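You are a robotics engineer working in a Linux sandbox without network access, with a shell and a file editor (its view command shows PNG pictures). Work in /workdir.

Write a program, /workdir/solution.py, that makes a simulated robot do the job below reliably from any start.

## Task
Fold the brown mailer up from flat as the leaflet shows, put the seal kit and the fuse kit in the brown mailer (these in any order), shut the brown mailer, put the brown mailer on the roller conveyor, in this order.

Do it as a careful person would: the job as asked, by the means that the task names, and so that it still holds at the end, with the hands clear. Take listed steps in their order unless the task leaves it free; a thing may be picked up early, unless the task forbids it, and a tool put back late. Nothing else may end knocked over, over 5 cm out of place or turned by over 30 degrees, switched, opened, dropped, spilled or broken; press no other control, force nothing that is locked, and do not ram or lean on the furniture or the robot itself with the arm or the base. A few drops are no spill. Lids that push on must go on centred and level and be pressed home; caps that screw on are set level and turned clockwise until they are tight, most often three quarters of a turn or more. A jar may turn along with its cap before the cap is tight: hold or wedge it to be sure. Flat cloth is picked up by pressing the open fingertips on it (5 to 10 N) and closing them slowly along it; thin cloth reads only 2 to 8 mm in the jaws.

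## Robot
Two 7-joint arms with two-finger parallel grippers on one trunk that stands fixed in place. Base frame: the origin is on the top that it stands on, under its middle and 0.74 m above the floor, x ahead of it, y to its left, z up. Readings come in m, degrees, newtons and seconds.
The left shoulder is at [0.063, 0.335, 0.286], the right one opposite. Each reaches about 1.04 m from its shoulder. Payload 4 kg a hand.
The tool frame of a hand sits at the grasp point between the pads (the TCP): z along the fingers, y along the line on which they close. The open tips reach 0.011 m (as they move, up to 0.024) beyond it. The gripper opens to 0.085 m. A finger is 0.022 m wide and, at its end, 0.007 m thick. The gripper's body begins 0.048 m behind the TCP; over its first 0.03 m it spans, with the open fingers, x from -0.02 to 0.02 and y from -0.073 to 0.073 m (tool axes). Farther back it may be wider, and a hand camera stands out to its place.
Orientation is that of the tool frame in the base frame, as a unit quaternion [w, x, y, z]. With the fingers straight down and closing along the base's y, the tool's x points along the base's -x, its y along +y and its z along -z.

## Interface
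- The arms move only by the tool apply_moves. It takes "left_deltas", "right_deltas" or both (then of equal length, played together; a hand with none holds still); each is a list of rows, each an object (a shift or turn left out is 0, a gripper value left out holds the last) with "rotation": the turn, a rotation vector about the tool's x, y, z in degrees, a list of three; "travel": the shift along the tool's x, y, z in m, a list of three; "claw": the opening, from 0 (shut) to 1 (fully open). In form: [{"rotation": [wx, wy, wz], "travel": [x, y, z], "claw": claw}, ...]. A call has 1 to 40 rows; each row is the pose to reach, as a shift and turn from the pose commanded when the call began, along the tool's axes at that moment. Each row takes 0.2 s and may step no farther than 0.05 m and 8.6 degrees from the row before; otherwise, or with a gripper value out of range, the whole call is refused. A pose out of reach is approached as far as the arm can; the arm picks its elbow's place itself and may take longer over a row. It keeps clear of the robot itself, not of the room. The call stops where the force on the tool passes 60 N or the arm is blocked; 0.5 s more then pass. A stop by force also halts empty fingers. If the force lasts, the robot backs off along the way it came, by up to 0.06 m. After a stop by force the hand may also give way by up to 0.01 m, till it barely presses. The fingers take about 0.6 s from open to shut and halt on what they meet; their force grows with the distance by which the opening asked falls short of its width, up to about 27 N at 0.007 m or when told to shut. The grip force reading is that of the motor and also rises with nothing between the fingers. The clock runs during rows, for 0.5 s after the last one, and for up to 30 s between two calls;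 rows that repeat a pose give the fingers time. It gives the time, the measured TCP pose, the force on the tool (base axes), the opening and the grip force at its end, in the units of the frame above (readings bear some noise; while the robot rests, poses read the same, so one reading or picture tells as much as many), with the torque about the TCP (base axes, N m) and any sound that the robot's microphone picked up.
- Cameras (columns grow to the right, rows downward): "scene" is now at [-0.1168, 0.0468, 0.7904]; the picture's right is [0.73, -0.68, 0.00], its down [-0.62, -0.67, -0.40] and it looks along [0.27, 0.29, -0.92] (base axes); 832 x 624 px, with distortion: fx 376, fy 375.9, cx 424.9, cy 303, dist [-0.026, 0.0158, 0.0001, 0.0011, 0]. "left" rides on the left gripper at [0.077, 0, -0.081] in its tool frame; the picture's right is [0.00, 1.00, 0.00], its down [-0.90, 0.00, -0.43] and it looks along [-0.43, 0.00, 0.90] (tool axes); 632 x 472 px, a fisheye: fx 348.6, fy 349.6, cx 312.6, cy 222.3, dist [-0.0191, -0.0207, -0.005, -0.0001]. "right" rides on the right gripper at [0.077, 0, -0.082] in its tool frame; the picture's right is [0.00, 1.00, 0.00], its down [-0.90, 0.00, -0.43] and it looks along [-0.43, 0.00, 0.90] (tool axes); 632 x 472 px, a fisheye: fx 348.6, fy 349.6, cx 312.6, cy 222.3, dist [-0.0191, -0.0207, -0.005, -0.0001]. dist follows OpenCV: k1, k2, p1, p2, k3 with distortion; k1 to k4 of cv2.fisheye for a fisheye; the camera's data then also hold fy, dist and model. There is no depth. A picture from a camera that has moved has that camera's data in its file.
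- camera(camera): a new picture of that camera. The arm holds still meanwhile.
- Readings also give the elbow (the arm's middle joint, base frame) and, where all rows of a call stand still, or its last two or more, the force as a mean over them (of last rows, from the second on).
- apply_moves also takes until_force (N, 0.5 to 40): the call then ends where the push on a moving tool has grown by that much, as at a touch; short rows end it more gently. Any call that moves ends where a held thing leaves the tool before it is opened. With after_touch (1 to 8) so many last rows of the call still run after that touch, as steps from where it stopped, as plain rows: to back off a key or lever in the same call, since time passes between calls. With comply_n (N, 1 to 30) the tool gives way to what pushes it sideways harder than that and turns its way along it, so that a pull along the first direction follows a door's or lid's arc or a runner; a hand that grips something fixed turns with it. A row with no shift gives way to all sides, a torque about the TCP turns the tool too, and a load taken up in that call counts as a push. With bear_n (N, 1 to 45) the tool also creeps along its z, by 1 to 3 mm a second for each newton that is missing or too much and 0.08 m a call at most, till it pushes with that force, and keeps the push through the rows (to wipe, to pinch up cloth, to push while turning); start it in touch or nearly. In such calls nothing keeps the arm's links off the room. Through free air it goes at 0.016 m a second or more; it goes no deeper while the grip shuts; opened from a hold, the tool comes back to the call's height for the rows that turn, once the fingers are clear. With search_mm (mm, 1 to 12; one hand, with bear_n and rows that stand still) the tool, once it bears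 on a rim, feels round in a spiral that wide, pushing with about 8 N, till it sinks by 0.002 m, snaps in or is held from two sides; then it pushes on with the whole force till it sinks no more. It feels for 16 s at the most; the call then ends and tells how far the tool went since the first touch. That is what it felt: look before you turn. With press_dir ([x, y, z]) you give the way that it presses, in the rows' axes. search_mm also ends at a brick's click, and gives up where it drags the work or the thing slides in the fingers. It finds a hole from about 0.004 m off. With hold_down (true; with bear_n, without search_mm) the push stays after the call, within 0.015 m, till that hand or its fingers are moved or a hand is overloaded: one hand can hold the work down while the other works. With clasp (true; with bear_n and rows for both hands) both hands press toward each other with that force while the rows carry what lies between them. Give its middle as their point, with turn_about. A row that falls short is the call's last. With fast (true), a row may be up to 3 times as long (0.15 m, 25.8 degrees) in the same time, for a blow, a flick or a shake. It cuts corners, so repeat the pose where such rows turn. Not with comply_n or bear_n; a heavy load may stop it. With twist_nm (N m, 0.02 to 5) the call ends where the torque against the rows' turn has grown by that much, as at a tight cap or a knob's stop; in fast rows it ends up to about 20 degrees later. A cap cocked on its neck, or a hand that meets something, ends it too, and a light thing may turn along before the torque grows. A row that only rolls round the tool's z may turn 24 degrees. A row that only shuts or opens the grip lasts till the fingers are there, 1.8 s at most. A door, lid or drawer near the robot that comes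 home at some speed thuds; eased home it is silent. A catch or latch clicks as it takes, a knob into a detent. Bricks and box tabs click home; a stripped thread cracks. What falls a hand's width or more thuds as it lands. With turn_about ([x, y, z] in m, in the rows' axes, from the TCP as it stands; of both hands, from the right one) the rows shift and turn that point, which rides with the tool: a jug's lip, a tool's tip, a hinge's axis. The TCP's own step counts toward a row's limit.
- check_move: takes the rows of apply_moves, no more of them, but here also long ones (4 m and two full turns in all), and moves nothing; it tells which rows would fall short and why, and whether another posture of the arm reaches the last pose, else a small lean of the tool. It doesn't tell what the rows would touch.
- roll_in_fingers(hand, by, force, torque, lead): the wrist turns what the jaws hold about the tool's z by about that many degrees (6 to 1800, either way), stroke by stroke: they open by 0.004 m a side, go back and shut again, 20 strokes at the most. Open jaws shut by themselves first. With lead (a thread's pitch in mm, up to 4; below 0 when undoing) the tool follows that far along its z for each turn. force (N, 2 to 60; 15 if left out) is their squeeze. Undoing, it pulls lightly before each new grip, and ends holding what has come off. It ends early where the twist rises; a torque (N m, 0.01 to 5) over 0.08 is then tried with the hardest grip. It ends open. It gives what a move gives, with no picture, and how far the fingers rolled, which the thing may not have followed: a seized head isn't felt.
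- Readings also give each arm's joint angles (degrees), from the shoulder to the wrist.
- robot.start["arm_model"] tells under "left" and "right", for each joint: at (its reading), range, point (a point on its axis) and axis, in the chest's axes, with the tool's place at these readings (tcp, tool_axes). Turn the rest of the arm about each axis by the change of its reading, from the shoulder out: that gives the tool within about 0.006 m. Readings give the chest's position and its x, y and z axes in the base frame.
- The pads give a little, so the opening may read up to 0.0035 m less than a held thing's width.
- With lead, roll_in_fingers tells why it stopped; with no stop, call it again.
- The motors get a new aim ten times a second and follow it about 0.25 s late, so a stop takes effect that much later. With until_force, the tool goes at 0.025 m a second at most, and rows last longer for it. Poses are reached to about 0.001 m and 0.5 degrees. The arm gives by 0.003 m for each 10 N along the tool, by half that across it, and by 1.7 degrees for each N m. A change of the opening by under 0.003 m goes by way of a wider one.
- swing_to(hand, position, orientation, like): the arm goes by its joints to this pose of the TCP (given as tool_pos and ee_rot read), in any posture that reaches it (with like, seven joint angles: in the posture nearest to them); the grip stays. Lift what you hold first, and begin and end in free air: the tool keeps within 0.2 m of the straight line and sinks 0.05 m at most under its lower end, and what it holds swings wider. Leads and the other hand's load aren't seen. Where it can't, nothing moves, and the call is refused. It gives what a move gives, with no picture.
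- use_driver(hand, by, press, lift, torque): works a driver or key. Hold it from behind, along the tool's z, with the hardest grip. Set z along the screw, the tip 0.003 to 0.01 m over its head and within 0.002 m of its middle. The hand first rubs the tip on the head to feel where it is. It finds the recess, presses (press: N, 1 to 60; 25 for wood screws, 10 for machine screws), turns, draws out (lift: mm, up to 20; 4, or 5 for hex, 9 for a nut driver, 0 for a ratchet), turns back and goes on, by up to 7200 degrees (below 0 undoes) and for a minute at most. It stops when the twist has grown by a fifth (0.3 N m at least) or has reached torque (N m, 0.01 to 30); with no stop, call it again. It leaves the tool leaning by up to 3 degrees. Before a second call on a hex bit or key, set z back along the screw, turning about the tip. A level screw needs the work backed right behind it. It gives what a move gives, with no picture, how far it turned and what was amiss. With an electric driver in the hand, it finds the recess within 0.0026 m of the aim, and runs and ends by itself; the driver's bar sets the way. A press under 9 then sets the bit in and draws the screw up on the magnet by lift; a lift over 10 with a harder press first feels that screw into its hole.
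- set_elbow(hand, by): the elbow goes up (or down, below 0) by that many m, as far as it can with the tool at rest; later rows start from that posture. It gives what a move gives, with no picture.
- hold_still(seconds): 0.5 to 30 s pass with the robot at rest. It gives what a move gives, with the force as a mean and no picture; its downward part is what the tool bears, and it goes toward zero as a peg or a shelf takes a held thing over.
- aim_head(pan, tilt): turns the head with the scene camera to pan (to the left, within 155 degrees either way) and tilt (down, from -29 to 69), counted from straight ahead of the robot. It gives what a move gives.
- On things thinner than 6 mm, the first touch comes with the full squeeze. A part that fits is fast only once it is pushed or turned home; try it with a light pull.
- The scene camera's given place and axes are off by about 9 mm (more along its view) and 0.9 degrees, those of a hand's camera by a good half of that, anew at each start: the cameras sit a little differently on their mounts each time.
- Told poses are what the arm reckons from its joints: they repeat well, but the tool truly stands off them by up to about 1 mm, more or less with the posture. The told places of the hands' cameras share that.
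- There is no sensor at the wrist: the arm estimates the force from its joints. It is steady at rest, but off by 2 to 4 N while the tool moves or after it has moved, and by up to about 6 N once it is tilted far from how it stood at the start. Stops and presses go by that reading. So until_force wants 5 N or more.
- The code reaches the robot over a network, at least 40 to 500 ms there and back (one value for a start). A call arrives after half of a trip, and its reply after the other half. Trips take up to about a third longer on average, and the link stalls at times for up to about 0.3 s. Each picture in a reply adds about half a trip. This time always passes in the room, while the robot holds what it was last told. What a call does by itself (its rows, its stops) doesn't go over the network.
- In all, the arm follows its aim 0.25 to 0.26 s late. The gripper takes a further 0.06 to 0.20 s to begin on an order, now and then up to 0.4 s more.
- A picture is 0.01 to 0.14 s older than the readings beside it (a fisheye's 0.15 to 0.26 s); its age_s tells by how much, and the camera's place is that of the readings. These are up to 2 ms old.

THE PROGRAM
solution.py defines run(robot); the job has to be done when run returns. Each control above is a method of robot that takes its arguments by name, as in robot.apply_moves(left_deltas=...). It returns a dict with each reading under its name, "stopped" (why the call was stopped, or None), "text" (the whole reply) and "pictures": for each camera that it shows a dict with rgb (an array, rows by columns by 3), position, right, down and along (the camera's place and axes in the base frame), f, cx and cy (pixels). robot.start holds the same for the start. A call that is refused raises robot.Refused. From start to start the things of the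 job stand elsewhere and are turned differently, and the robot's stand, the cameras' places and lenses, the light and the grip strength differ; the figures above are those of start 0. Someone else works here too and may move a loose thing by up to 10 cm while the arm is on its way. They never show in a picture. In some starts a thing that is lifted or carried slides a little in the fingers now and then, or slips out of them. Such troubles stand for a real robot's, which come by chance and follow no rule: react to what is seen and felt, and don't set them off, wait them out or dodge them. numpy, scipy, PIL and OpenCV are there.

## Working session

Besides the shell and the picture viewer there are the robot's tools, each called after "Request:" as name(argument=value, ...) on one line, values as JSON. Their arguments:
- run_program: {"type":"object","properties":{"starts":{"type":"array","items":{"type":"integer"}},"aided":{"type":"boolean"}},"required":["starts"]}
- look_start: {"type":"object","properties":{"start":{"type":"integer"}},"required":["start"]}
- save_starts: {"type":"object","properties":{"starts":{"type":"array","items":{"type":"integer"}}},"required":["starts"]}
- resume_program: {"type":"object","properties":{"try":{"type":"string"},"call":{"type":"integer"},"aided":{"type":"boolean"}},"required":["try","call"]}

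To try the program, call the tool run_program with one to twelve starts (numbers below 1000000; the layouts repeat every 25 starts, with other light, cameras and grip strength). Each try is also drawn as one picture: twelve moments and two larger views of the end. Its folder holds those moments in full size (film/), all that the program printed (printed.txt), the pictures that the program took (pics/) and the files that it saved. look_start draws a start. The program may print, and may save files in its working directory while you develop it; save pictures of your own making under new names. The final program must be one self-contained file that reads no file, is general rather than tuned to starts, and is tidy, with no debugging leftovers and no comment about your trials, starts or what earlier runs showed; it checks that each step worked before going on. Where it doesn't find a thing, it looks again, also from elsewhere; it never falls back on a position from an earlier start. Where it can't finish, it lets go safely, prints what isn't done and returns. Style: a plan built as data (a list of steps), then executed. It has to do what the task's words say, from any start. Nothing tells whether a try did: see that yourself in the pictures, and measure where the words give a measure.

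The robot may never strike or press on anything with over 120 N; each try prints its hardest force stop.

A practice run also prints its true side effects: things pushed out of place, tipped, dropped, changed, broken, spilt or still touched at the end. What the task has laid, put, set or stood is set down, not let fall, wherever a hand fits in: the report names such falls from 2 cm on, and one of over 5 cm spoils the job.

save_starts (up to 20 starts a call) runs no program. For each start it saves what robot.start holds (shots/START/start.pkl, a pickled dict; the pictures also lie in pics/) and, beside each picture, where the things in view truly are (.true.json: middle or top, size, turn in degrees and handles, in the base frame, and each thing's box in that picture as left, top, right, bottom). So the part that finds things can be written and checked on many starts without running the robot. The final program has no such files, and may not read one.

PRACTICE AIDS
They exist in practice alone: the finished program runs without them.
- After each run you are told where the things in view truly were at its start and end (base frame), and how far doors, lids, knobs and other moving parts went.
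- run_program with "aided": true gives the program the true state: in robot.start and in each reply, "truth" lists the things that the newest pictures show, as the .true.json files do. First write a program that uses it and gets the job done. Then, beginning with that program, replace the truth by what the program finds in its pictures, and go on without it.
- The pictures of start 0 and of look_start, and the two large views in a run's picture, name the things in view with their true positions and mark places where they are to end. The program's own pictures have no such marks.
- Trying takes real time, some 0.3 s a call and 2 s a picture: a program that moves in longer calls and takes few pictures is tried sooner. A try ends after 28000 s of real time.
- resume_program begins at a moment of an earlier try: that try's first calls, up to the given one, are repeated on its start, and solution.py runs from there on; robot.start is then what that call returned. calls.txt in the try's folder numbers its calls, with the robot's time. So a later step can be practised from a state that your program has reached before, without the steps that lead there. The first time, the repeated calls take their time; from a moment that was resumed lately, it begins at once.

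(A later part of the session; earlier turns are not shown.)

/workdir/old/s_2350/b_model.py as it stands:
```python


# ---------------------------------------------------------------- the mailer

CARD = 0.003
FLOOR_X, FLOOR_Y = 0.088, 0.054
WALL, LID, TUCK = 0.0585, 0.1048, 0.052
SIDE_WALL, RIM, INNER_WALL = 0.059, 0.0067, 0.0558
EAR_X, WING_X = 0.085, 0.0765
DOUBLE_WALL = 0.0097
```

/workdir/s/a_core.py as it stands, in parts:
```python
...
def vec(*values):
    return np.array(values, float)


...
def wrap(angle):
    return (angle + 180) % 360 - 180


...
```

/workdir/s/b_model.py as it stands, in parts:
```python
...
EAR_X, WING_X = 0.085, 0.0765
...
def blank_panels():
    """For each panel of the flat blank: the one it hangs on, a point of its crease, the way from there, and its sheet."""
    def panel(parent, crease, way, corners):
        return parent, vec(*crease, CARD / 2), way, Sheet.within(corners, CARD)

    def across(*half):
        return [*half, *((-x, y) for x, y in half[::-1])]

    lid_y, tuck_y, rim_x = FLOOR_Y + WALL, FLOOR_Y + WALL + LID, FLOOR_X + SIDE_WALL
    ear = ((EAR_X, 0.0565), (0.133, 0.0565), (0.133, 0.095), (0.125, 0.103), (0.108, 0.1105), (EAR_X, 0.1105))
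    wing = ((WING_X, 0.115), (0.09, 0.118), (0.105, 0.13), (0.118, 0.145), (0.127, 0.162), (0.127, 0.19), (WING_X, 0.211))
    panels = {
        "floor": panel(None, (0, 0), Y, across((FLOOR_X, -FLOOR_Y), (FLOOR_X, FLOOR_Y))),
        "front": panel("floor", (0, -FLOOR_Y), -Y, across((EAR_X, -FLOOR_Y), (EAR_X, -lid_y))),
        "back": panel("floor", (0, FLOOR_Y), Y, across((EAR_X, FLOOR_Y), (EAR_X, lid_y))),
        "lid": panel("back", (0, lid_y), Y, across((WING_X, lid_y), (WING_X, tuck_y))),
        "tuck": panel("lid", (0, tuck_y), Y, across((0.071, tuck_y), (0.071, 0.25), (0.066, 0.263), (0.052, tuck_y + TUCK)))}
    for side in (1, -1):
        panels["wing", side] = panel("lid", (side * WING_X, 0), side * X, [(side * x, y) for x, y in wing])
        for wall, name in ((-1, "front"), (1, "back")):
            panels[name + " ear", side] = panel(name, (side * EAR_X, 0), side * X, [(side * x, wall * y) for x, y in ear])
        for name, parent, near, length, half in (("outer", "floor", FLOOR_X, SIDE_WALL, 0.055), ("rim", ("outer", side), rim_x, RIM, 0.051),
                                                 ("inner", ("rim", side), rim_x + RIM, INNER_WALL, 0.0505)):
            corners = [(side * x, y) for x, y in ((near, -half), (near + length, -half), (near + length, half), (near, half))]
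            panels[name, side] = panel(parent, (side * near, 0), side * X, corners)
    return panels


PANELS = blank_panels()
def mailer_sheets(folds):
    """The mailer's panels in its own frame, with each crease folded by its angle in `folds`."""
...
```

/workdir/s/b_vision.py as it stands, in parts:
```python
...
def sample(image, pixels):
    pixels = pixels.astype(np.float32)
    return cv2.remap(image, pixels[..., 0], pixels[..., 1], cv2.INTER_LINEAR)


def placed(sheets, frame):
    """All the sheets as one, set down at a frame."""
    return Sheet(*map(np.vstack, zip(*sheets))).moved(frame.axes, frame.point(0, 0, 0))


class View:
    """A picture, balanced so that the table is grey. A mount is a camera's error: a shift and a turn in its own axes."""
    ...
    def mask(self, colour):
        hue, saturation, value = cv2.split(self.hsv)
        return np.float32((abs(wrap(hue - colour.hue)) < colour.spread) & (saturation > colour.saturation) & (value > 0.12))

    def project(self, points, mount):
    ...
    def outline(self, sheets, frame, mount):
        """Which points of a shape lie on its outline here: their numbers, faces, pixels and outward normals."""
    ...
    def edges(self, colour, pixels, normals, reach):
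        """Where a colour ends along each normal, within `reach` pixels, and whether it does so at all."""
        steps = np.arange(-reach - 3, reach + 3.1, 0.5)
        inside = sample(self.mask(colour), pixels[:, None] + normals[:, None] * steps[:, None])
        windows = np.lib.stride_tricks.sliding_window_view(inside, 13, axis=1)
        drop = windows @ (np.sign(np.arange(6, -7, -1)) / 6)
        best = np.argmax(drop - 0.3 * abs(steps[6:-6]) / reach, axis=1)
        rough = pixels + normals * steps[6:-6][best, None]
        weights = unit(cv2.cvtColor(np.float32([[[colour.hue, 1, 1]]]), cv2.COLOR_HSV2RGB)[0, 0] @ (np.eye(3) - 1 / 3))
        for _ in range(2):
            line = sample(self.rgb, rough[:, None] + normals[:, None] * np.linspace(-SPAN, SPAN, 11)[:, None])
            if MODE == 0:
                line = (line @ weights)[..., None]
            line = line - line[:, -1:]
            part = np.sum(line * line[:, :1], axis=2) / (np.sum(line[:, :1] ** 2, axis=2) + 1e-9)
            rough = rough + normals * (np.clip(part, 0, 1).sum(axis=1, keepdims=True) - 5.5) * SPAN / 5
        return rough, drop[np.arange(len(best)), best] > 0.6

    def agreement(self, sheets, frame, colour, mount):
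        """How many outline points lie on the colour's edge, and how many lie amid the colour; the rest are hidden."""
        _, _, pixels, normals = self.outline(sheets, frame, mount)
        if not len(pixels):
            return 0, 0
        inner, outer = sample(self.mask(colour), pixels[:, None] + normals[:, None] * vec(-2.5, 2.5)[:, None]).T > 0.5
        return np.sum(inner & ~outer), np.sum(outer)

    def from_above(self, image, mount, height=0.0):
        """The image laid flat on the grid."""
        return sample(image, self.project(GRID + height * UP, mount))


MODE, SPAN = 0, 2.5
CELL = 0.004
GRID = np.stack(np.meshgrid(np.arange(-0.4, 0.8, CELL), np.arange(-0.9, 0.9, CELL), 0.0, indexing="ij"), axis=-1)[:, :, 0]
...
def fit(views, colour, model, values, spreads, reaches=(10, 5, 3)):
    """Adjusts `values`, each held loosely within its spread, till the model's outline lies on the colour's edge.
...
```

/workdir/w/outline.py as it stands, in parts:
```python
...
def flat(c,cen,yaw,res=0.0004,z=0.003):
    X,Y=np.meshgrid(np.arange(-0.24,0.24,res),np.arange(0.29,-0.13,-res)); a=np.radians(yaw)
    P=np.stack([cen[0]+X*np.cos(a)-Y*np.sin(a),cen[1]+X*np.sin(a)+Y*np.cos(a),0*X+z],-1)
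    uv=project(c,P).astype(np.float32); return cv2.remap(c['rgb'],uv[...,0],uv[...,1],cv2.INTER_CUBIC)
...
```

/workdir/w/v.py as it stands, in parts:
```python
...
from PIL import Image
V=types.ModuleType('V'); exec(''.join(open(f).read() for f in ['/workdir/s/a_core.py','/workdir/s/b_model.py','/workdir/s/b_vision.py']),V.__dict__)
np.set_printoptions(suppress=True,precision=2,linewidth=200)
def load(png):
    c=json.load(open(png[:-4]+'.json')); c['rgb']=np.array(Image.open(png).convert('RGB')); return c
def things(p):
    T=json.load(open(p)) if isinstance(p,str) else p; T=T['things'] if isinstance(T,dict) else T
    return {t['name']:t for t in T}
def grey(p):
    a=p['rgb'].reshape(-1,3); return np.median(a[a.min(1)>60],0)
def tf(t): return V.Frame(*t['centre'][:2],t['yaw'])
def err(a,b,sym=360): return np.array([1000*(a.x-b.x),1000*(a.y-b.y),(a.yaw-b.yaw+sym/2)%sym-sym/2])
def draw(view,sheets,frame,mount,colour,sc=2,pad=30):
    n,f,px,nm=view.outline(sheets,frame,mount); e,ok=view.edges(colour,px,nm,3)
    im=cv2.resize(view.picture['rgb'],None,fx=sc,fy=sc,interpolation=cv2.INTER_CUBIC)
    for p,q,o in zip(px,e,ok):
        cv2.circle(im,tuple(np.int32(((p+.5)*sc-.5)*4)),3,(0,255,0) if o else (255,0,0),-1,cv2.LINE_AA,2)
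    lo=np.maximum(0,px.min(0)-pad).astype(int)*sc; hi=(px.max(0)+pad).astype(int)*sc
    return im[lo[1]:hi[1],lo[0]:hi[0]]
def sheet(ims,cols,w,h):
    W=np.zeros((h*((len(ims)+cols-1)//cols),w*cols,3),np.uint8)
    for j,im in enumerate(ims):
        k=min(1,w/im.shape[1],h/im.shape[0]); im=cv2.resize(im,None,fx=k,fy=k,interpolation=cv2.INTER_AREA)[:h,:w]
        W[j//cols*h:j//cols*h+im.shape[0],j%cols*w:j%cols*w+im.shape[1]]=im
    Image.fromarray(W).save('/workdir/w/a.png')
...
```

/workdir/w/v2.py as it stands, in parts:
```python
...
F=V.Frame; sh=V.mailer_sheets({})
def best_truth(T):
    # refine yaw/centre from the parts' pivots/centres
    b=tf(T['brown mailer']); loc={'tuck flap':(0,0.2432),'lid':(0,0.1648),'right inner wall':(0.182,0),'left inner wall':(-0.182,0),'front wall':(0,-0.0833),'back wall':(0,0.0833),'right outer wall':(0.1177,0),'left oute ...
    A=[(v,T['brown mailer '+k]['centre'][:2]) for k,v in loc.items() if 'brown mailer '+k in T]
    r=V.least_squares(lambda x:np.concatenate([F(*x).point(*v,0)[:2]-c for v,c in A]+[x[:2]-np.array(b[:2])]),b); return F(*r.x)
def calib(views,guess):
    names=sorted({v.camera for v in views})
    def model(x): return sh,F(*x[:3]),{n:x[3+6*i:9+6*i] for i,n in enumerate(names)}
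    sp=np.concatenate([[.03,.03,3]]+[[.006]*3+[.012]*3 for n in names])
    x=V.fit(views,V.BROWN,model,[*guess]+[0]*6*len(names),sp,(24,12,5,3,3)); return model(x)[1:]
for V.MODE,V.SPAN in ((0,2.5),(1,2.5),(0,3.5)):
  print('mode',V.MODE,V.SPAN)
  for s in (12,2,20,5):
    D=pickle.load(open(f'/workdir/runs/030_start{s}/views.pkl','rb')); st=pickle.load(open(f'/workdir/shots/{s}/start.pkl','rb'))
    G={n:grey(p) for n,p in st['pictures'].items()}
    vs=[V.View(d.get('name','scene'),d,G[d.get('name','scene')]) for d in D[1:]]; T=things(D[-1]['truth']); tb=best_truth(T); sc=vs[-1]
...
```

View /workdir/w/a.png

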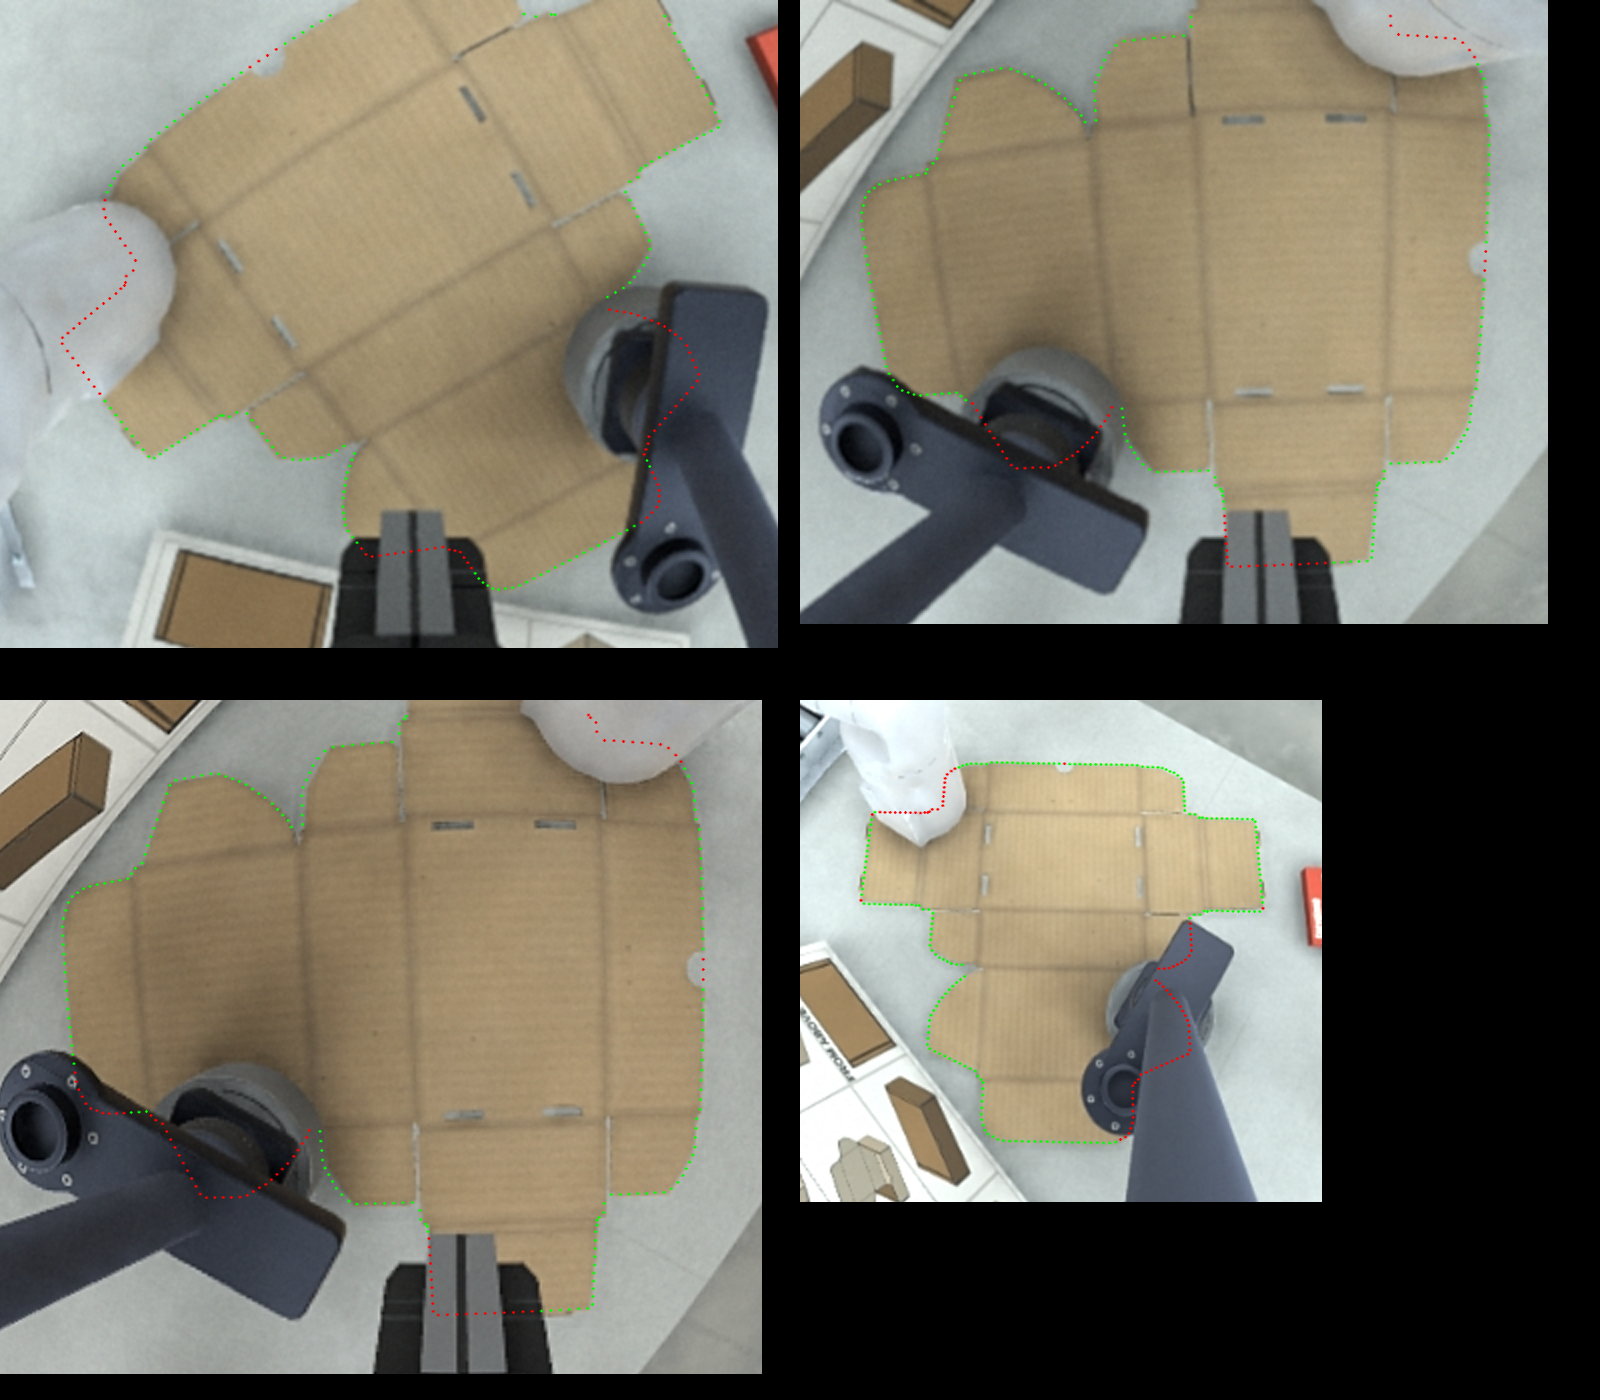

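```bash
cd /workdir; cat > w/v3.py <<'E'
from v import *
exec(open('v2.py').read().split('for V.MODE')[0])
import collections
names=[n for n,(*_,s) in V.PANELS.items() for _ in s.points]; flat=V.placed(sh,F(0,0,0))
for V.MODE in (0,1):
  R=collections.defaultdict(list); RS=collections.defaultdict(list); FA=collections.defaultdict(list)
  for s in (12,2,20,5):
    D=pickle.load(open(f'/workdir/runs/030_start{s}/views.pkl','rb')); st=pickle.load(open(f'/workdir/shots/{s}/start.pkl','rb'))
    G={n:grey(p) for n,p in st['pictures'].items()}
    vs=[V.View(d.get('name','scene'),d,G[d.get('name','scene')]) for d in D[1:]]; T=things(D[-1]['truth']); tb=best_truth(T)
    b,M=calib(vs,tb)
    for v in vs:
        m=M[v.camera]; n,f,px,nm=v.outline(sh,b,m); e,ok=v.edges(V.BROWN,px,nm,3); shp=V.placed(sh,b)
        sc=np.sum((v.project(shp.points[n]+0.001*shp.outward[n],m)-v.project(shp.points[n],m))*nm,1)
        r=np.sum((e-px)*nm,1)/sc
        for i,x,o,ff in zip(n,r,ok,f[:,0]):
            if o:
                key=(str(names[i] if isinstance(names[i],str) else names[i][0]),round(abs(flat.outward[i][0]),2),round(flat.outward[i][1],2))
                (RS if v.camera=='scene' else R)[key].append(x); FA[v.camera=='scene',ff].append(x)
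  print('mode',V.MODE,{k:round(float(np.median(x)),2) for k,x in FA.items()})
  for k in sorted(R):
    if len(R[k])>20: print(f"  {k[0]:10s} {k[1]:5.2f} {k[2]:5.2f} n={len(R[k]):4d} {np.median(R[k]):5.2f} sd {np.std(R[k]):.2f} | scene {np.median(RS[k]):5.2f} sd {np.std(RS[k]):.2f}")
E
cd w; python3 v3.py 2>/dev/null
```

```text
mode 0 {(False, np.float64(1.0)): -0.08, (False, np.float64(-1.0)): -0.13, (True, np.float64(1.0)): -0.03, (True, np.float64(-1.0)): -0.37}
  back ear    0.00  1.00 n= 152 -1.12 sd 0.74 | scene -1.60 sd 1.23
  back ear    0.40  0.91 n= 145 -1.99 sd 1.02 | scene -1.74 sd 0.66
  back ear    0.71  0.71 n=  70 -1.27 sd 1.04 | scene -1.25 sd 1.10
  back ear    1.00  0.00 n= 259  0.89 sd 0.82 | scene  0.73 sd 0.78
  front       0.00 -1.00 n= 572 -0.04 sd 0.55 | scene -0.03 sd 2.22
  front ear   0.00 -1.00 n= 153 -0.79 sd 0.84 | scene -0.54 sd 0.62
  front ear   0.40 -0.91 n= 146 -1.72 sd 0.67 | scene -1.52 sd 0.99
  front ear   0.71 -0.71 n=  66 -1.36 sd 0.89 | scene -1.14 sd 1.77
  front ear   1.00  0.00 n= 240  0.83 sd 1.06 | scene  0.43 sd 1.57
  inner       0.00 -1.00 n= 247 -0.78 sd 0.92 | scene -0.50 sd 1.05
  inner       0.00  1.00 n= 305 -0.96 sd 1.07 | scene -1.71 sd 1.56
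  inner       1.00  0.00 n= 400  0.86 sd 1.45 | scene  0.90 sd 1.02
  lid         0.00  1.00 n=  24 -0.14 sd 0.68 | scene -0.20 sd 0.35
  lid         1.00  0.00 n=  25  0.49 sd 0.50 | scene -0.00 sd 0.59
  outer       0.00 -1.00 n=  69  0.19 sd 0.42 | scene  0.27 sd 0.31
  outer       0.00  1.00 n=  80 -0.13 sd 0.59 | scene -0.65 sd 0.61
  outer       1.00  0.00 n=  65  0.16 sd 0.60 | scene  0.25 sd 1.32
  rim         0.00 -1.00 n=  59  0.23 sd 0.57 | scene  0.83 sd 0.55
  rim         0.00  1.00 n=  72 -0.09 sd 0.83 | scene  0.19 sd 0.98
  tuck        0.00  1.00 n= 274 -0.22 sd 0.64 | scene -0.24 sd 0.23
  tuck        0.41  0.91 n=  86  0.08 sd 0.86 | scene  0.13 sd 0.42
  tuck        0.93  0.36 n=  85  0.57 sd 1.55 | scene  0.39 sd 0.59
  tuck        1.00  0.00 n= 167  0.85 sd 1.60 | scene  0.79 sd 0.51
  wing        0.38  0.92 n= 253  0.59 sd 1.31 | scene  0.73 sd 0.75
  wing        0.62 -0.78 n= 120  0.05 sd 0.44 | scene  0.01 sd 0.21
  wing        0.76 -0.65 n= 114 -0.05 sd 0.35 | scene -0.25 sd 0.23
  wing        0.88 -0.47 n= 110 -0.01 sd 0.82 | scene -0.32 sd 0.32
  wing        1.00  0.00 n= 136 -0.72 sd 0.89 | scene -0.98 sd 0.36
mode 1 {(False, np.float64(1.0)): -0.01, (False, np.float64(-1.0)): 0.17, (True, np.float64(1.0)): 0.07, (True, np.float64(-1.0)): 0.02}
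  back ear    0.00  1.00 n= 155 -1.07 sd 0.81 | scene -1.02 sd 1.78
  back ear    0.40  0.91 n= 144 -1.91 sd 0.95 | scene -1.35 sd 0.73
  back ear    0.71  0.71 n=  70 -1.01 sd 1.08 | scene -0.43 sd 0.86
  back ear    1.00  0.00 n= 259  0.95 sd 0.90 | scene  1.21 sd 0.86
  front       0.00 -1.00 n= 571 -0.09 sd 0.58 | scene -0.05 sd 2.35
  front ear   0.00 -1.00 n= 153 -0.80 sd 0.94 | scene -0.49 sd 1.06
  front ear   0.40 -0.91 n= 145 -1.67 sd 0.86 | scene -1.53 sd 1.45
  front ear   0.71 -0.71 n=  66 -1.39 sd 1.19 | scene -0.69 sd 0.75
  front ear   1.00  0.00 n= 240  0.84 sd 1.10 | scene  0.65 sd 1.53
  inner       0.00 -1.00 n= 247 -0.69 sd 0.95 | scene -0.19 sd 0.84
  inner       0.00  1.00 n= 305 -0.72 sd 1.21 | scene -0.60 sd 1.70
  inner       1.00  0.00 n= 402  0.77 sd 2.13 | scene  0.97 sd 1.98
  lid         0.00  1.00 n=  25  0.08 sd 1.12 | scene  0.06 sd 0.93
  lid         1.00  0.00 n=  24  0.76 sd 0.64 | scene  0.95 sd 0.72
  outer       0.00 -1.00 n=  70  0.28 sd 0.51 | scene  0.68 sd 0.25
  outer       0.00  1.00 n=  79  0.14 sd 0.65 | scene  0.67 sd 0.43
  outer       1.00  0.00 n=  65  0.37 sd 0.71 | scene  1.07 sd 0.21
  rim         0.00 -1.00 n=  59  0.26 sd 0.50 | scene  1.18 sd 0.46
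  rim         0.00  1.00 n=  72  0.24 sd 0.84 | scene  0.63 sd 0.87
  tuck        0.00  1.00 n= 274 -0.29 sd 0.87 | scene -0.33 sd 0.65
  tuck        0.41  0.91 n=  86  0.19 sd 1.42 | scene -0.18 sd 0.65
  tuck        0.93  0.36 n=  85  0.54 sd 1.79 | scene  0.19 sd 0.92
  tuck        1.00  0.00 n= 166  0.86 sd 1.72 | scene  1.19 sd 0.77
  wing        0.38  0.92 n= 253  0.61 sd 1.50 | scene  0.87 sd 0.99
  wing        0.62 -0.78 n= 120  0.35 sd 0.62 | scene  0.06 sd 0.56
  wing        0.76 -0.65 n= 114  0.03 sd 0.40 | scene  0.19 sd 0.35
  wing        0.88 -0.47 n= 109  0.12 sd 0.52 | scene  0.19 sd 0.67
  wing        1.00  0.00 n= 136 -0.75 sd 1.18 | scene -0.66 sd 0.48
```

```bash
cd /workdir; python3 - <<'E'
import re
s=open('s/b_model.py').read()
s=s.replace("ear = ((EAR_X, 0.0565), (0.133, 0.0565), (0.133, 0.095), (0.125, 0.103), (0.108, 0.1105), (EAR_X, 0.1105))","ear = ((EAR_X, 0.0565), (0.134, 0.0565), (0.134, 0.092), (0.1245, 0.101), (0.106, 0.1092), (EAR_X, 0.1098))")
s=s.replace("(0.127, 0.162), (0.127, 0.19), (WING_X, 0.211))","(0.1263, 0.161), (0.1263, 0.191), (WING_X, 0.2116))")
s=s.replace("(0.071, tuck_y), (0.071, 0.25), (0.066, 0.263)","(0.0718, tuck_y), (0.0718, 0.25), (0.0664, 0.263)")
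s=s.replace("INNER_WALL, 0.0505)","INNER_WALL + 0.0005, 0.0497)")
open('s/b_model.py','w').write(s)
E
cat >> w/v.py <<'E'
F=V.Frame
NAME={'front wall':'front','back wall':'back','lid':'lid','tuck flap':'tuck'}
for sd,w in ((1,'right'),(-1,'left')):
    NAME.update({w+' front ear':('front ear',sd),w+' back ear':('back ear',sd),w+' outer wall':('outer',sd),w+' wall top':('rim',sd),w+' inner wall':('inner',sd),w+' lid wing':('wing',sd)})
def true_pose(T):
    b=tf(T['brown mailer']); d=np.zeros(2); w=0
    for k in ('front ear','back ear','outer wall','wall top','inner wall','lid wing'):
        a,c=T.get('brown mailer right '+k),T.get('brown mailer left '+k)
        if a and c:
            if k in('front ear','back ear','outer wall','lid wing'): v=np.subtract(a['pivot'],c['pivot'])[:2]; d+=v*np.linalg.norm(v)
            if abs(a['now']-c['now'])<0.3 and (k[0]=='o' or (k[0] in 'wi' and abs(a['centre'][2]-c['centre'][2])<0.001)): v=np.subtract(a['centre'],c['centre'])[:2]; d+=v*np.linalg.norm(v)
    y=np.degrees(np.arctan2(d[1],d[0])) if d.any() else b.yaw
    return b._replace(yaw=b.yaw+np.clip(V.wrap(y-b.yaw),-.5,.5))
def dataset(run):
    S=pickle.load(open(f'/workdir/runs/{run}/shots.pkl','rb')); fs=[f for f in sorted(glob.glob(f'/workdir/runs/{run}/pics/*.png'))]
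    if len(fs)>len(S): fs=[f for f in fs if '/000_' not in f][-len(S):]
    folds={}; out=[]; pose=None
    for f,(c,t,cam,tr) in zip(fs,S):
        assert c in f,(f,c); T=things(tr)
        for k,n in NAME.items():
            if 'brown mailer '+k in T: folds[n]=T['brown mailer '+k]['now']
        if 'brown mailer' in T: pose=true_pose(T)
        out.append(dict(f=f,cam=c,t=t,pose=pose,folds=dict(folds),T=T))
    return out
def greys(s): return {n:grey(p) for n,p in pickle.load(open(f'/workdir/shots/{s}/start.pkl','rb'))['pictures'].items()}
E
cat > w/v4.py <<'E'
from v import *
exec(open('v2.py').read().split('for V.MODE')[0])
rng=np.random.default_rng(0)
def track(views,M,frame,folds,loose):
    keys=list(loose)
    def model(x): return V.mailer_sheets({**folds,**dict(zip(keys,x[3:]))}),F(*x[:3]),M
    x=V.fit(views,V.BROWN,model,[*frame,*[folds.get(k,0) for k in keys]],V.vec(.02,.02,8,*[loose[k] for k in keys]))
    return F(*x[:3]),{**folds,**dict(zip(keys,x[3:]))}
for V.MODE in (0,1):
 for run in ('034_start21','034_start22','033_start12'):
  s=int(run.split('start')[1]); G=greys(s); D=dataset(run); v0=V.View('scene',load(D[0]['f']),G['scene']); tb=best_truth(D[0]['T'])
  m=V.fit([v0],V.BROWN,lambda x:(sh,tb,{'scene':x}),Z,V.vec(*[.009]*3,*[.016]*3),(24,12,5,3,3)); M={'scene':m}
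  print(V.MODE,run,(m[:3]*1000).round(1),np.degrees(m[3:])); last=None; ims=[]
  for d in D:
    if d['cam']!='scene' or d['t']==last: continue
    last=d['t']; v=V.View('scene',load(d['f']),G['scene']); tr=d['folds']
    loose={k:(1 if k in('front','back') else 1 if k[0] in('outer','rim','inner') else 3) for k,a in tr.items() if abs(a)>3}
    g=F(*(np.array(d['pose'])+rng.normal(size=3)*[.004,.004,1.5])); f0={k:a+(rng.normal()*loose[k] if k in loose else 0) for k,a in tr.items()}
    t0=time.time(); b,fo=track([v],M,g,f0,loose)
    print(f"  t={d['t']:4d} {err(b,d['pose']).round(1)} {tuple(map(int,v.agreement(V.mailer_sheets(fo),b,V.BROWN,m)))} lid {fo['lid']+fo['back']-tr['lid']-tr['back']:.1f}",' '.join(f"{k if isinstance(k,str) else k[0]}={fo[k]-tr[k]:.0f}" for k in loose if abs(fo[k]-tr[k])>3),round(time.time()-t0,1))
    ims.append(draw(v,V.mailer_sheets(fo),b,m,V.BROWN,2,10))
  if run=='034_start21' and V.MODE==0: sheet(ims[4:],4,400,400)
E
cd w; python3 v4.py 2>&1
```

```text
0 034_start21 [6.2 3.8 2.8] [-0.98  1.11  0.19]
Traceback (most recent call last):
  File "/workdir/w/v4.py", line 20, in <module>
    print(f"  t={d['t']:4d} {err(b,d['pose']).round(1)} {tuple(map(int,v.agreement(V.mailer_sheets(fo),b,V.BROWN,m)))} lid {fo['lid']+fo['back']-tr['lid']-tr['back']:.1f}",' '.join(f"{k if isinstance(k,str) else k[0]}={fo[k]-tr[k]:.0f}" for k in loose if abs(fo[k]-tr[k])>3),round(time.time()-t0,1))
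                                                                                                                            ~~^^^^^^^
KeyError: 'lid'
```

```bash
cd /workdir; sed -i 's/folds={}; out=\[\]; pose=None/folds={n:0.0 for n in NAME.values()}; out=[]; pose=None/' w/v.py; cd w; python3 v4.py 2>&1
```

```text
0 034_start21 [6.2 3.8 2.8] [-0.98  1.11  0.19]
  t=   0 [ 0.4 -0.3  0.1] (244, 0) lid 0.0  0.1
  t=  32 [ 0.3 -0.5 -0.4] (166, 0) lid 0.0  0.1
  t=  67 [ 0.4 -0.3 -0.4] (243, 0) lid 0.0  0.1
  t= 149 [-0.4  0.5 -0.3] (248, 0) lid 0.0  0.1
  t= 181 [ 0.4  0.5 -0.5] (301, 0) lid 0.0  0.1
  t= 285 [0.3 0.6 0.4] (308, 0) lid -0.3 back ear=5 0.1
  t= 367 [-0.2  1.2  0.4] (293, 0) lid -0.3 front ear=4 0.1
  t= 397 [0.1 0.6 0.3] (312, 0) lid -5.1 back=-5 front ear=6 back ear=5 0.1
  t= 549 [-0.1  0.6  0.3] (302, 0) lid 0.9 back ear=-4 0.1
  t= 580 [ 0.7  0.9 -0.3] (299, 0) lid -0.8 back ear=-4 0.2
  t= 696 [-0.   1.1  0.1] (304, 0) lid 0.2 front ear=-4 back ear=-9 front ear=-4 back ear=5 0.2
  t= 722 [0.7 0.5 0.4] (303, 0) lid 0.0 front ear=-6 back ear=-5 back ear=-7 0.2
  t= 771 [0.8 0.3 0.4] (265, 0) lid 1.6 front ear=4 back ear=-5 0.2
  t= 843 [1.2 0.9 0.1] (272, 0) lid -0.1 front ear=4 back ear=-4 front ear=4 0.2
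  t= 916 [1.5 0.7 0.8] (319, 0) lid -2.5 back=-3 tuck=4 back ear=-6 back ear=-6 0.3
  t= 948 [1.3 0.3 0.2] (264, 0) lid 0.2 tuck=5 front ear=3 back ear=-5 front ear=-7 back ear=3 wing=-3 0.2
  t= 987 [1.5 1.9 0.6] (328, 0) lid -1.7 back=-3 tuck=6 back ear=-8 front ear=5 back ear=-5 0.3
0 034_start22 [-5.2  6.2  2.2] [ 0.49 -1.06  0.56]
  t=   0 [ 0.4 -0.3 -0.3] (237, 0) lid 0.0  0.1
  t=  31 [ 0.4 -0.3 -0.3] (197, 0) lid 0.0  0.1
  t=  68 [ 0.4 -0.3 -0.3] (237, 0) lid 0.0  0.1
  t= 151 [ 0.5 -0.2 -0.3] (256, 0) lid 0.0  0.1
  t= 188 [-0.1  0.9 -0.4] (303, 0) lid 0.0 front ear=-6 0.1
  t= 293 [-0.2  0.8 -0.4] (301, 0) lid 0.5  0.1
  t= 374 [ 0.1  0.4 -0.5] (297, 0) lid 0.7 front ear=-10 front ear=4 0.2
  t= 404 [-0.3  0.  -0.4] (311, 0) lid -2.2 back ear=-4 0.1
0 033_start12 [-5.4  8.  -4.2] [0.34 0.62 0.44]
  t=   0 [ 0.3 -0.7 -0.1] (200, 0) lid 0.0  0.1
  t=  66 [ 0.3 -0.7 -0.1] (200, 0) lid 0.0  0.1
  t= 112 [ 0.3 -0.7 -0.1] (200, 0) lid 0.0  0.1
  t= 140 [-0.5 -0.3  0.4] (207, 0) lid 0.0  0.1
  t= 166 [ 0.  -0.5  0.2] (242, 0) lid 0.0  0.1
  t= 257 [ 0.  -0.7  0.3] (257, 0) lid 0.0  0.1
  t= 298 [-0.4  0.9  0. ] (296, 0) lid 0.0 front ear=-4 0.1
  t= 408 [-0.   0.3 -0.1] (295, 0) lid 0.5 front ear=-3 0.1
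  t= 497 [-0.7  0.3 -0.2] (289, 0) lid 0.6  0.1
  t= 531 [ 0.  -0.  -0.2] (313, 0) lid -3.4 back=-3 0.1
  t= 695 [-0.5  0.5 -0.3] (310, 0) lid 0.7 front ear=-3 back ear=-8 0.1
  t= 732 [ 0.4  1.1 -0.3] (297, 0) lid 0.4 back ear=-4 0.2
  t= 857 [0.  0.8 0.1] (300, 0) lid 1.2 back ear=4 back ear=-3 0.2
  t= 886 [ 0.3 -0.3  0. ] (285, 0) lid 0.9 front ear=-6 back ear=-5 0.2
  t= 974 [0.8 0.2 0.4] (283, 0) lid 0.4 front ear=4 back ear=-6 front ear=3 back ear=-5 0.2
  t=1096 [ 0.2  0.5 -0.3] (306, 0) lid 1.5 front ear=-6 back ear=-5 front ear=-5 wing=-4 0.2
1 034_start21 [ 3.2 -0.7  5.9] [-1.25  1.31  0.21]
  t=   0 [ 0.4 -0.3  0.2] (243, 0) lid 0.0  0.1
  t=  32 [ 0.5 -0.3 -0.4] (166, 0) lid 0.0  0.1
  t=  67 [ 0.4 -0.3 -0.4] (244, 0) lid 0.0  0.1
  t= 149 [-0.   0.9 -0.1] (247, 0) lid 0.0  0.1
  t= 181 [ 0.5  1.7 -0.5] (302, 0) lid 0.0  0.1
  t= 285 [0.9 1.8 0.4] (301, 0) lid -0.4  0.1
  t= 367 [0.4 2.5 0.3] (292, 0) lid -0.1  0.2
  t= 397 [1.  2.2 0.2] (312, 1) lid -6.6 back=-4 0.1
  t= 549 [1.2 2.8 0.1] (312, 0) lid -0.0 front ear=-4 back ear=-6 front ear=-9 back ear=3 0.2
  t= 580 [ 0.8  1.2 -0.2] (304, 0) lid -0.5 front=-4 front ear=4 front ear=4 back ear=-3 rim=-4 0.1
  t= 696 [0.5 1.7 0.3] (308, 0) lid -0.0 front ear=-8 back ear=-3 front ear=-4 back ear=-3 0.2
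  t= 722 [-0.2  1.8  0.3] (287, 0) lid -0.6 front ear=-6 back ear=-6 0.2
  t= 771 [ 0.5  3.5 -0.2] (295, 2) lid 1.0 back ear=-4 0.2
  t= 843 [ 0.5  2.8 -0.5] (284, 2) lid -0.7 front ear=-7 front ear=4 back ear=-4 0.3
  t= 916 [1.1 2.5 0.4] (328, 0) lid -2.5 tuck=6 front ear=-7 front ear=-5 back ear=-5 0.2
  t= 948 [1.  1.2 0.2] (270, 0) lid -1.7 tuck=4 front ear=-5 back ear=-5 back ear=4 0.2
  t= 987 [0.5 1.4 0.5] (302, 3) lid 0.1 back ear=-6 front ear=-6 wing=7 0.3
1 034_start22 [-5.4  3.2  5.1] [ 0.3  -1.01  0.57]
  t=   0 [ 0.4 -0.3 -0.3] (237, 0) lid 0.0  0.1
  t=  31 [ 0.3 -0.4 -0.3] (197, 0) lid 0.0  0.1
  t=  68 [ 0.3 -0.3 -0.3] (237, 0) lid 0.0  0.1
  t= 151 [ 0.3 -0.2 -0.3] (255, 0) lid 0.0  0.1
  t= 188 [-0.1  1.6 -0.4] (304, 0) lid 0.0  0.1
  t= 293 [ 0.3  1.3 -0.4] (311, 0) lid -0.3 back ear=8 0.1
  t= 374 [ 0.8  1.4 -0.5] (290, 0) lid 0.1  0.1
  t= 404 [ 0.1  1.3 -0.3] (311, 0) lid -4.6 back ear=4 0.1
1 033_start12 [-3.5  2.3 -2.8] [-0.05  0.52  0.46]
  t=   0 [ 0.3 -0.7 -0.1] (201, 0) lid 0.0  0.1
  t=  66 [ 0.3 -0.7 -0.1] (201, 0) lid 0.0  0.1
  t= 112 [ 0.3 -0.7 -0.1] (201, 0) lid 0.0  0.1
  t= 140 [-0.9 -0.7  0.4] (207, 1) lid 0.0  0.1
  t= 166 [-0.8 -0.8  0.3] (242, 0) lid 0.0  0.1
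  t= 257 [-1.  -1.   0.3] (254, 0) lid 0.0  0.1
  t= 298 [-1.   1.3  0.1] (299, 0) lid 0.0  0.1
  t= 408 [-0.   0.6  0. ] (292, 0) lid 1.6 back ear=3 0.1
  t= 497 [-0.6  0.8 -0.1] (292, 0) lid 2.0 front ear=4 0.1
  t= 531 [-0.   0.8  0. ] (313, 0) lid -5.8 back=-3 0.1
  t= 695 [-0.6  1.3 -0.1] (298, 0) lid -0.7  0.2
  t= 732 [ 0.1  1.5 -0.5] (300, 0) lid 1.4 front ear=-3 back ear=-5 0.2
  t= 857 [ 0.1  1.2 -0. ] (299, 0) lid 1.0 front ear=-4 back ear=-3 0.2
  t= 886 [-1.6  0.7 -0.2] (289, 0) lid 0.3 front ear=-7 back ear=3 front ear=-4 back ear=-4 0.2
  t= 974 [-1.1  1.6 -0.1] (270, 0) lid -1.2 wing=-5 front ear=-4 back ear=4 0.2
  t=1096 [-1.7  1.1 -0.4] (298, 0) lid -1.6 back ear=-7 front ear=-4 0.2
```

```bash
cd /workdir; python3 - <<'E'
s=open('s/b_vision.py').read()
old=s[s.index("        for _ in range(2):\n            line = sample"):s.index("        return rough, drop")]
new='''        for _ in range(2):
            tint = sample(self.rgb, rough[:, None] + normals[:, None] * np.linspace(-2.5, 2.5, 11)[:, None]) @ weights
            part = np.clip((tint - tint[:, -1:]) / np.maximum(tint[:, :1] - tint[:, -1:], 1e-6), 0, 1)
            rough = rough + normals * (part.sum(axis=1, keepdims=True) - 5.5) / 2
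'''
s=s.replace(old,new).replace("MODE, SPAN = 0, 2.5\n","")
open('s/b_vision.py','w').write(s)
E
cat > w/v5.py <<'E'
from v import *
exec(open('v2.py').read().split('for V.MODE')[0])
for s in (12,2,20,5):
    D=pickle.load(open(f'/workdir/runs/030_start{s}/views.pkl','rb')); G=greys(s)
    vs=[V.View(d.get('name','scene'),d,G[d.get('name','scene')]) for d in D[1:]]; T=things(D[-1]['truth']); tb=best_truth(T); sc=vs[-1]
    print(s,tb,[(round(float(np.degrees(np.arctan2(d['tool'][1][1,0],d['tool'][1][0,0])))),d['position'][:2].round(2).tolist()) for d in D[1:7]])
    for idx in ((0,1,2,3,4,5,6),(0,1,2,6),(3,4,5,6),(0,1,3,4,6),(0,2,4,5,6),(1,2,3,5,6)):
        b,M=calib([vs[i] for i in idx],tb); out=f"  {idx} {err(b,tb).round(1)} sc {(M['scene'][:3]*1000).round(1)} {np.degrees(M['scene'][3:])}"
        if 'left' in M: out+=f" L {(M['left'][:3]*1000).round(1)} {np.degrees(M['left'][3:])}"
        print(out)
E
cd w; python3 v5.py
```

```text
12 Frame(x=np.float64(0.085), y=np.float64(0.165), yaw=np.float64(122.0)) [(0, [0.14, 0.15]), (120, [0.02, 0.22]), (-120, [0.06, 0.14]), (0, [0.21, 0.15]), (120, [0.06, 0.16]), (-135, [0.05, 0.14])]
  (0, 1, 2, 3, 4, 5, 6) [ 0.2 -1.6 -0.4] sc [-3.2  4.8 -4.1] [0.09 0.56 0.73] L [-2.1  3.8 -5.2] [-0.58 -0.11  0.22]
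  (0, 1, 2, 6) [-1.  -1.1  0.3] sc [-2.4  5.4 -4.3] [0.08 0.34 0.06] L [-1.7  2.3 -5.5] [-0.77  0.   -0.41]
  (3, 4, 5, 6) [ 0.9 -1.6  0. ] sc [-2.3  4.8 -3.8] [0.13 0.46 0.31]
  (0, 1, 3, 4, 6) [ 0.1 -1.4 -0.2] sc [-3.   4.9 -4.1] [0.1  0.5  0.54] L [-2.6  2.7 -5.8] [-0.65  0.05  0.05]
  (0, 2, 4, 5, 6) [ 0.1 -1.6 -0.1] sc [-2.6  5.  -4.1] [0.1  0.47 0.41] L [-4.5  5.1 -5. ] [-0.39  0.17 -0.02]
  (1, 2, 3, 5, 6) [-0.2 -1.5 -0. ] sc [-2.7  5.1 -4.2] [0.09 0.45 0.36] L [-0.6  1.  -5.6] [-1.01 -0.2  -0.17]
2 Frame(x=np.float64(0.007), y=np.float64(-0.169), yaw=np.float64(-101.0)) [(0, [0.19, -0.17]), (150, [0.03, -0.17]), (-120, [0.07, -0.12]), (0, [0.11, -0.17]), (120, [-0.0, -0.11]), (-120, [-0.0, -0.24])]
  (0, 1, 2, 3, 4, 5, 6) [ 0.2  0.8 -0. ] sc [ 4.4  4.  19.5] [ 0.23  0.33 -0.46] L [ 1.1 -2.2  1.6] [ 0.25  0.32 -0.56]
  (0, 1, 2, 6) [ 0.5  0.7 -0.3] sc [ 4.1  3.7 19.7] [ 0.24  0.41 -0.17] L [ 1.1 -2.1  1.7] [ 0.26  0.22 -0.22]
  (3, 4, 5, 6) [ 0.   1.1 -0.2] sc [ 4.2  4.1 19.4] [ 0.22  0.36 -0.33]
  (0, 1, 3, 4, 6) [ 0.2  0.8 -0.2] sc [ 4.2  3.9 19.6] [ 0.23  0.38 -0.27] L [ 0.9 -2.7  1.7] [ 0.18  0.25 -0.33]
  (0, 2, 4, 5, 6) [ 0.2  0.8 -0. ] sc [ 4.3  4.  19.5] [ 0.23  0.33 -0.46] L [ 1.  -2.6  1.3] [ 0.18  0.34 -0.58]
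  (1, 2, 3, 5, 6) [ 0.3  1.1 -0.3] sc [ 4.1  3.9 19.6] [ 0.23  0.39 -0.21] L [ 1.5 -1.5  1.8] [ 0.37  0.22 -0.3 ]
20 Frame(x=np.float64(0.114), y=np.float64(0.156), yaw=np.float64(112.0)) [(0, [0.16, 0.14]), (120, [0.05, 0.21]), (-120, [0.05, 0.08]), (0, [0.24, 0.14]), (120, [0.08, 0.15]), (-120, [0.08, 0.14])]
  (0, 1, 2, 3, 4, 5, 6) [ 0.6 -0.3 -0.1] sc [-3.7  2.9  3.8] [-0.23 -0.11 -0.82] L [ 9.4  1.4 -0.8] [-0.5  -0.46  0.53]
  (0, 1, 2, 6) [-0.1 -0.2  0.1] sc [-3.8  3.2  3.6] [-0.24 -0.16 -0.93] L [ 9.9  1.1 -0.9] [-0.54 -0.49  0.43]
  (3, 4, 5, 6) [ 1.2 -0.4 -0.3] sc [-3.8  2.4  4. ] [-0.22 -0.05 -0.63]
  (0, 1, 3, 4, 6) [ 0.5 -0.4 -0.3] sc [-4.1  2.6  3.8] [-0.23 -0.07 -0.61] L [ 9.7  1.5 -1. ] [-0.48 -0.52  0.74]
  (0, 2, 4, 5, 6) [ 0.7 -0.2 -0.1] sc [-3.7  2.8  3.9] [-0.23 -0.11 -0.81] L [ 7.   2.3 -0.7] [-0.37 -0.26  0.63]
  (1, 2, 3, 5, 6) [ 0.3 -0.   0.4] sc [-3.2  3.5  3.8] [-0.24 -0.21 -1.24] L [10.1  1.  -0.8] [-0.58 -0.4   0.08]
5 Frame(x=np.float64(0.20398904358505365), y=np.float64(0.26902465401635384), yaw=np.float64(112.56955351033004)) [(0, [0.25, 0.26]), (120, [0.14, 0.32]), (-120, [0.14, 0.19]), (0, [0.25, 0.26]), (120, [0.14, 0.32]), (-120, [0.1, 0.13])]
  (0, 1, 2, 3, 4, 5, 6) [ 0.3 -0.1  0.1] sc [ 1.7  9.4 -1.9] [ 0.02 -0.06  0.58] L [ 5.1 -2.6  3.7] [-0.47 -0.01 -0.21]
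  (0, 1, 2, 6) [0.1 0.  0.2] sc [ 2.   9.5 -2. ] [ 0.02 -0.09  0.47] L [ 5.1 -2.7  3.8] [-0.48  0.01 -0.3 ]
  (3, 4, 5, 6) [ 0.4 -0.2  0.2] sc [ 2.3  9.4 -1.9] [ 0.02 -0.08  0.47]
  (0, 1, 3, 4, 6) [ 0.3 -0.2  0.1] sc [ 1.9  9.5 -2. ] [ 0.02 -0.06  0.55] L [ 5.2 -2.6  3.5] [-0.48 -0.   -0.23]
  (0, 2, 4, 5, 6) [ 0.4 -0.1  0.1] sc [ 1.7  9.4 -1.9] [ 0.03 -0.06  0.59] L [ 4.2 -2.8  3.7] [-0.48  0.07 -0.15]
  (1, 2, 3, 5, 6) [ 0.2 -0.   0.1] sc [ 1.8  9.4 -2. ] [ 0.02 -0.07  0.56] L [ 5.3 -2.1  3.8] [-0.39 -0.02 -0.26]
```

```bash
cd /workdir; cat > w/v6.py <<'E'
from v import *
exec(open('v2.py').read().split('for V.MODE')[0])
for s,pts in ((2,[((187,180),.265),((394,100),.265),((272,305),0),((428,230),0)]),(19,[((203,78),.265),((440,19),.265),((279,253),0),((465,180),0)])):
    p=load(f'/workdir/shots/{s}/pics/000_scene.png'); T=things(f'/workdir/shots/{s}/pics/000_scene.true.json'); v=V.View('scene',p,grey(p)); tb=best_truth(T)
    m=V.fit([v],V.BROWN,lambda x:(sh,tb,{'scene':x}),Z,V.vec(*[.009]*3,*[.016]*3),(24,12,5,3,3))
    for uv,z in pts: print(s,z,V.least_squares(lambda x:v.project(V.vec(*x,z),m)-uv,[.4,0]).x.round(3).tolist())
out=[]
for s in range(25):
    p=load(f'/workdir/shots/{s}/pics/000_scene.png'); v=V.View('scene',p,grey(p)); b=v.from_above(v.mask(V.BROWN),Z); G=V.GRID
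    out.append(f"{s}:{b[(G[...,0]>.4)&(G[...,0]<.7)&(G[...,1]<0)&(G[...,1]>-.4)].mean():.3f}")
print(*out)
E
cd w; python3 v6.py; python3 - <<'E'
import cv2
im=cv2.imread('/workdir/runs/038_start21/film.png'); print(im.shape)
cv2.imwrite('/workdir/w/a.png',cv2.resize(im[880:960,680:1000],None,fx=4,fy=4,interpolation=cv2.INTER_CUBIC))
E
```

```text
2 0.265 [0.504, 0.07]
2 0.265 [0.485, -0.348]
2 0 [0.355, 0.077]
2 0 [0.336, -0.339]
19 0.265 [0.576, -0.013]
19 0.265 [0.496, -0.4]
19 0 [0.398, 0.023]
19 0 [0.356, -0.385]
0:0.000 1:0.000 2:0.213 3:0.238 4:0.000 5:0.000 6:0.000 7:0.000 8:0.000 9:0.000 10:0.000 11:0.000 12:0.000 13:0.000 14:0.000 15:0.000 16:0.000 17:0.001 18:0.000 19:0.204 20:0.000 21:0.000 22:0.000 23:0.000 24:0.000
(1000, 1280, 3)
```

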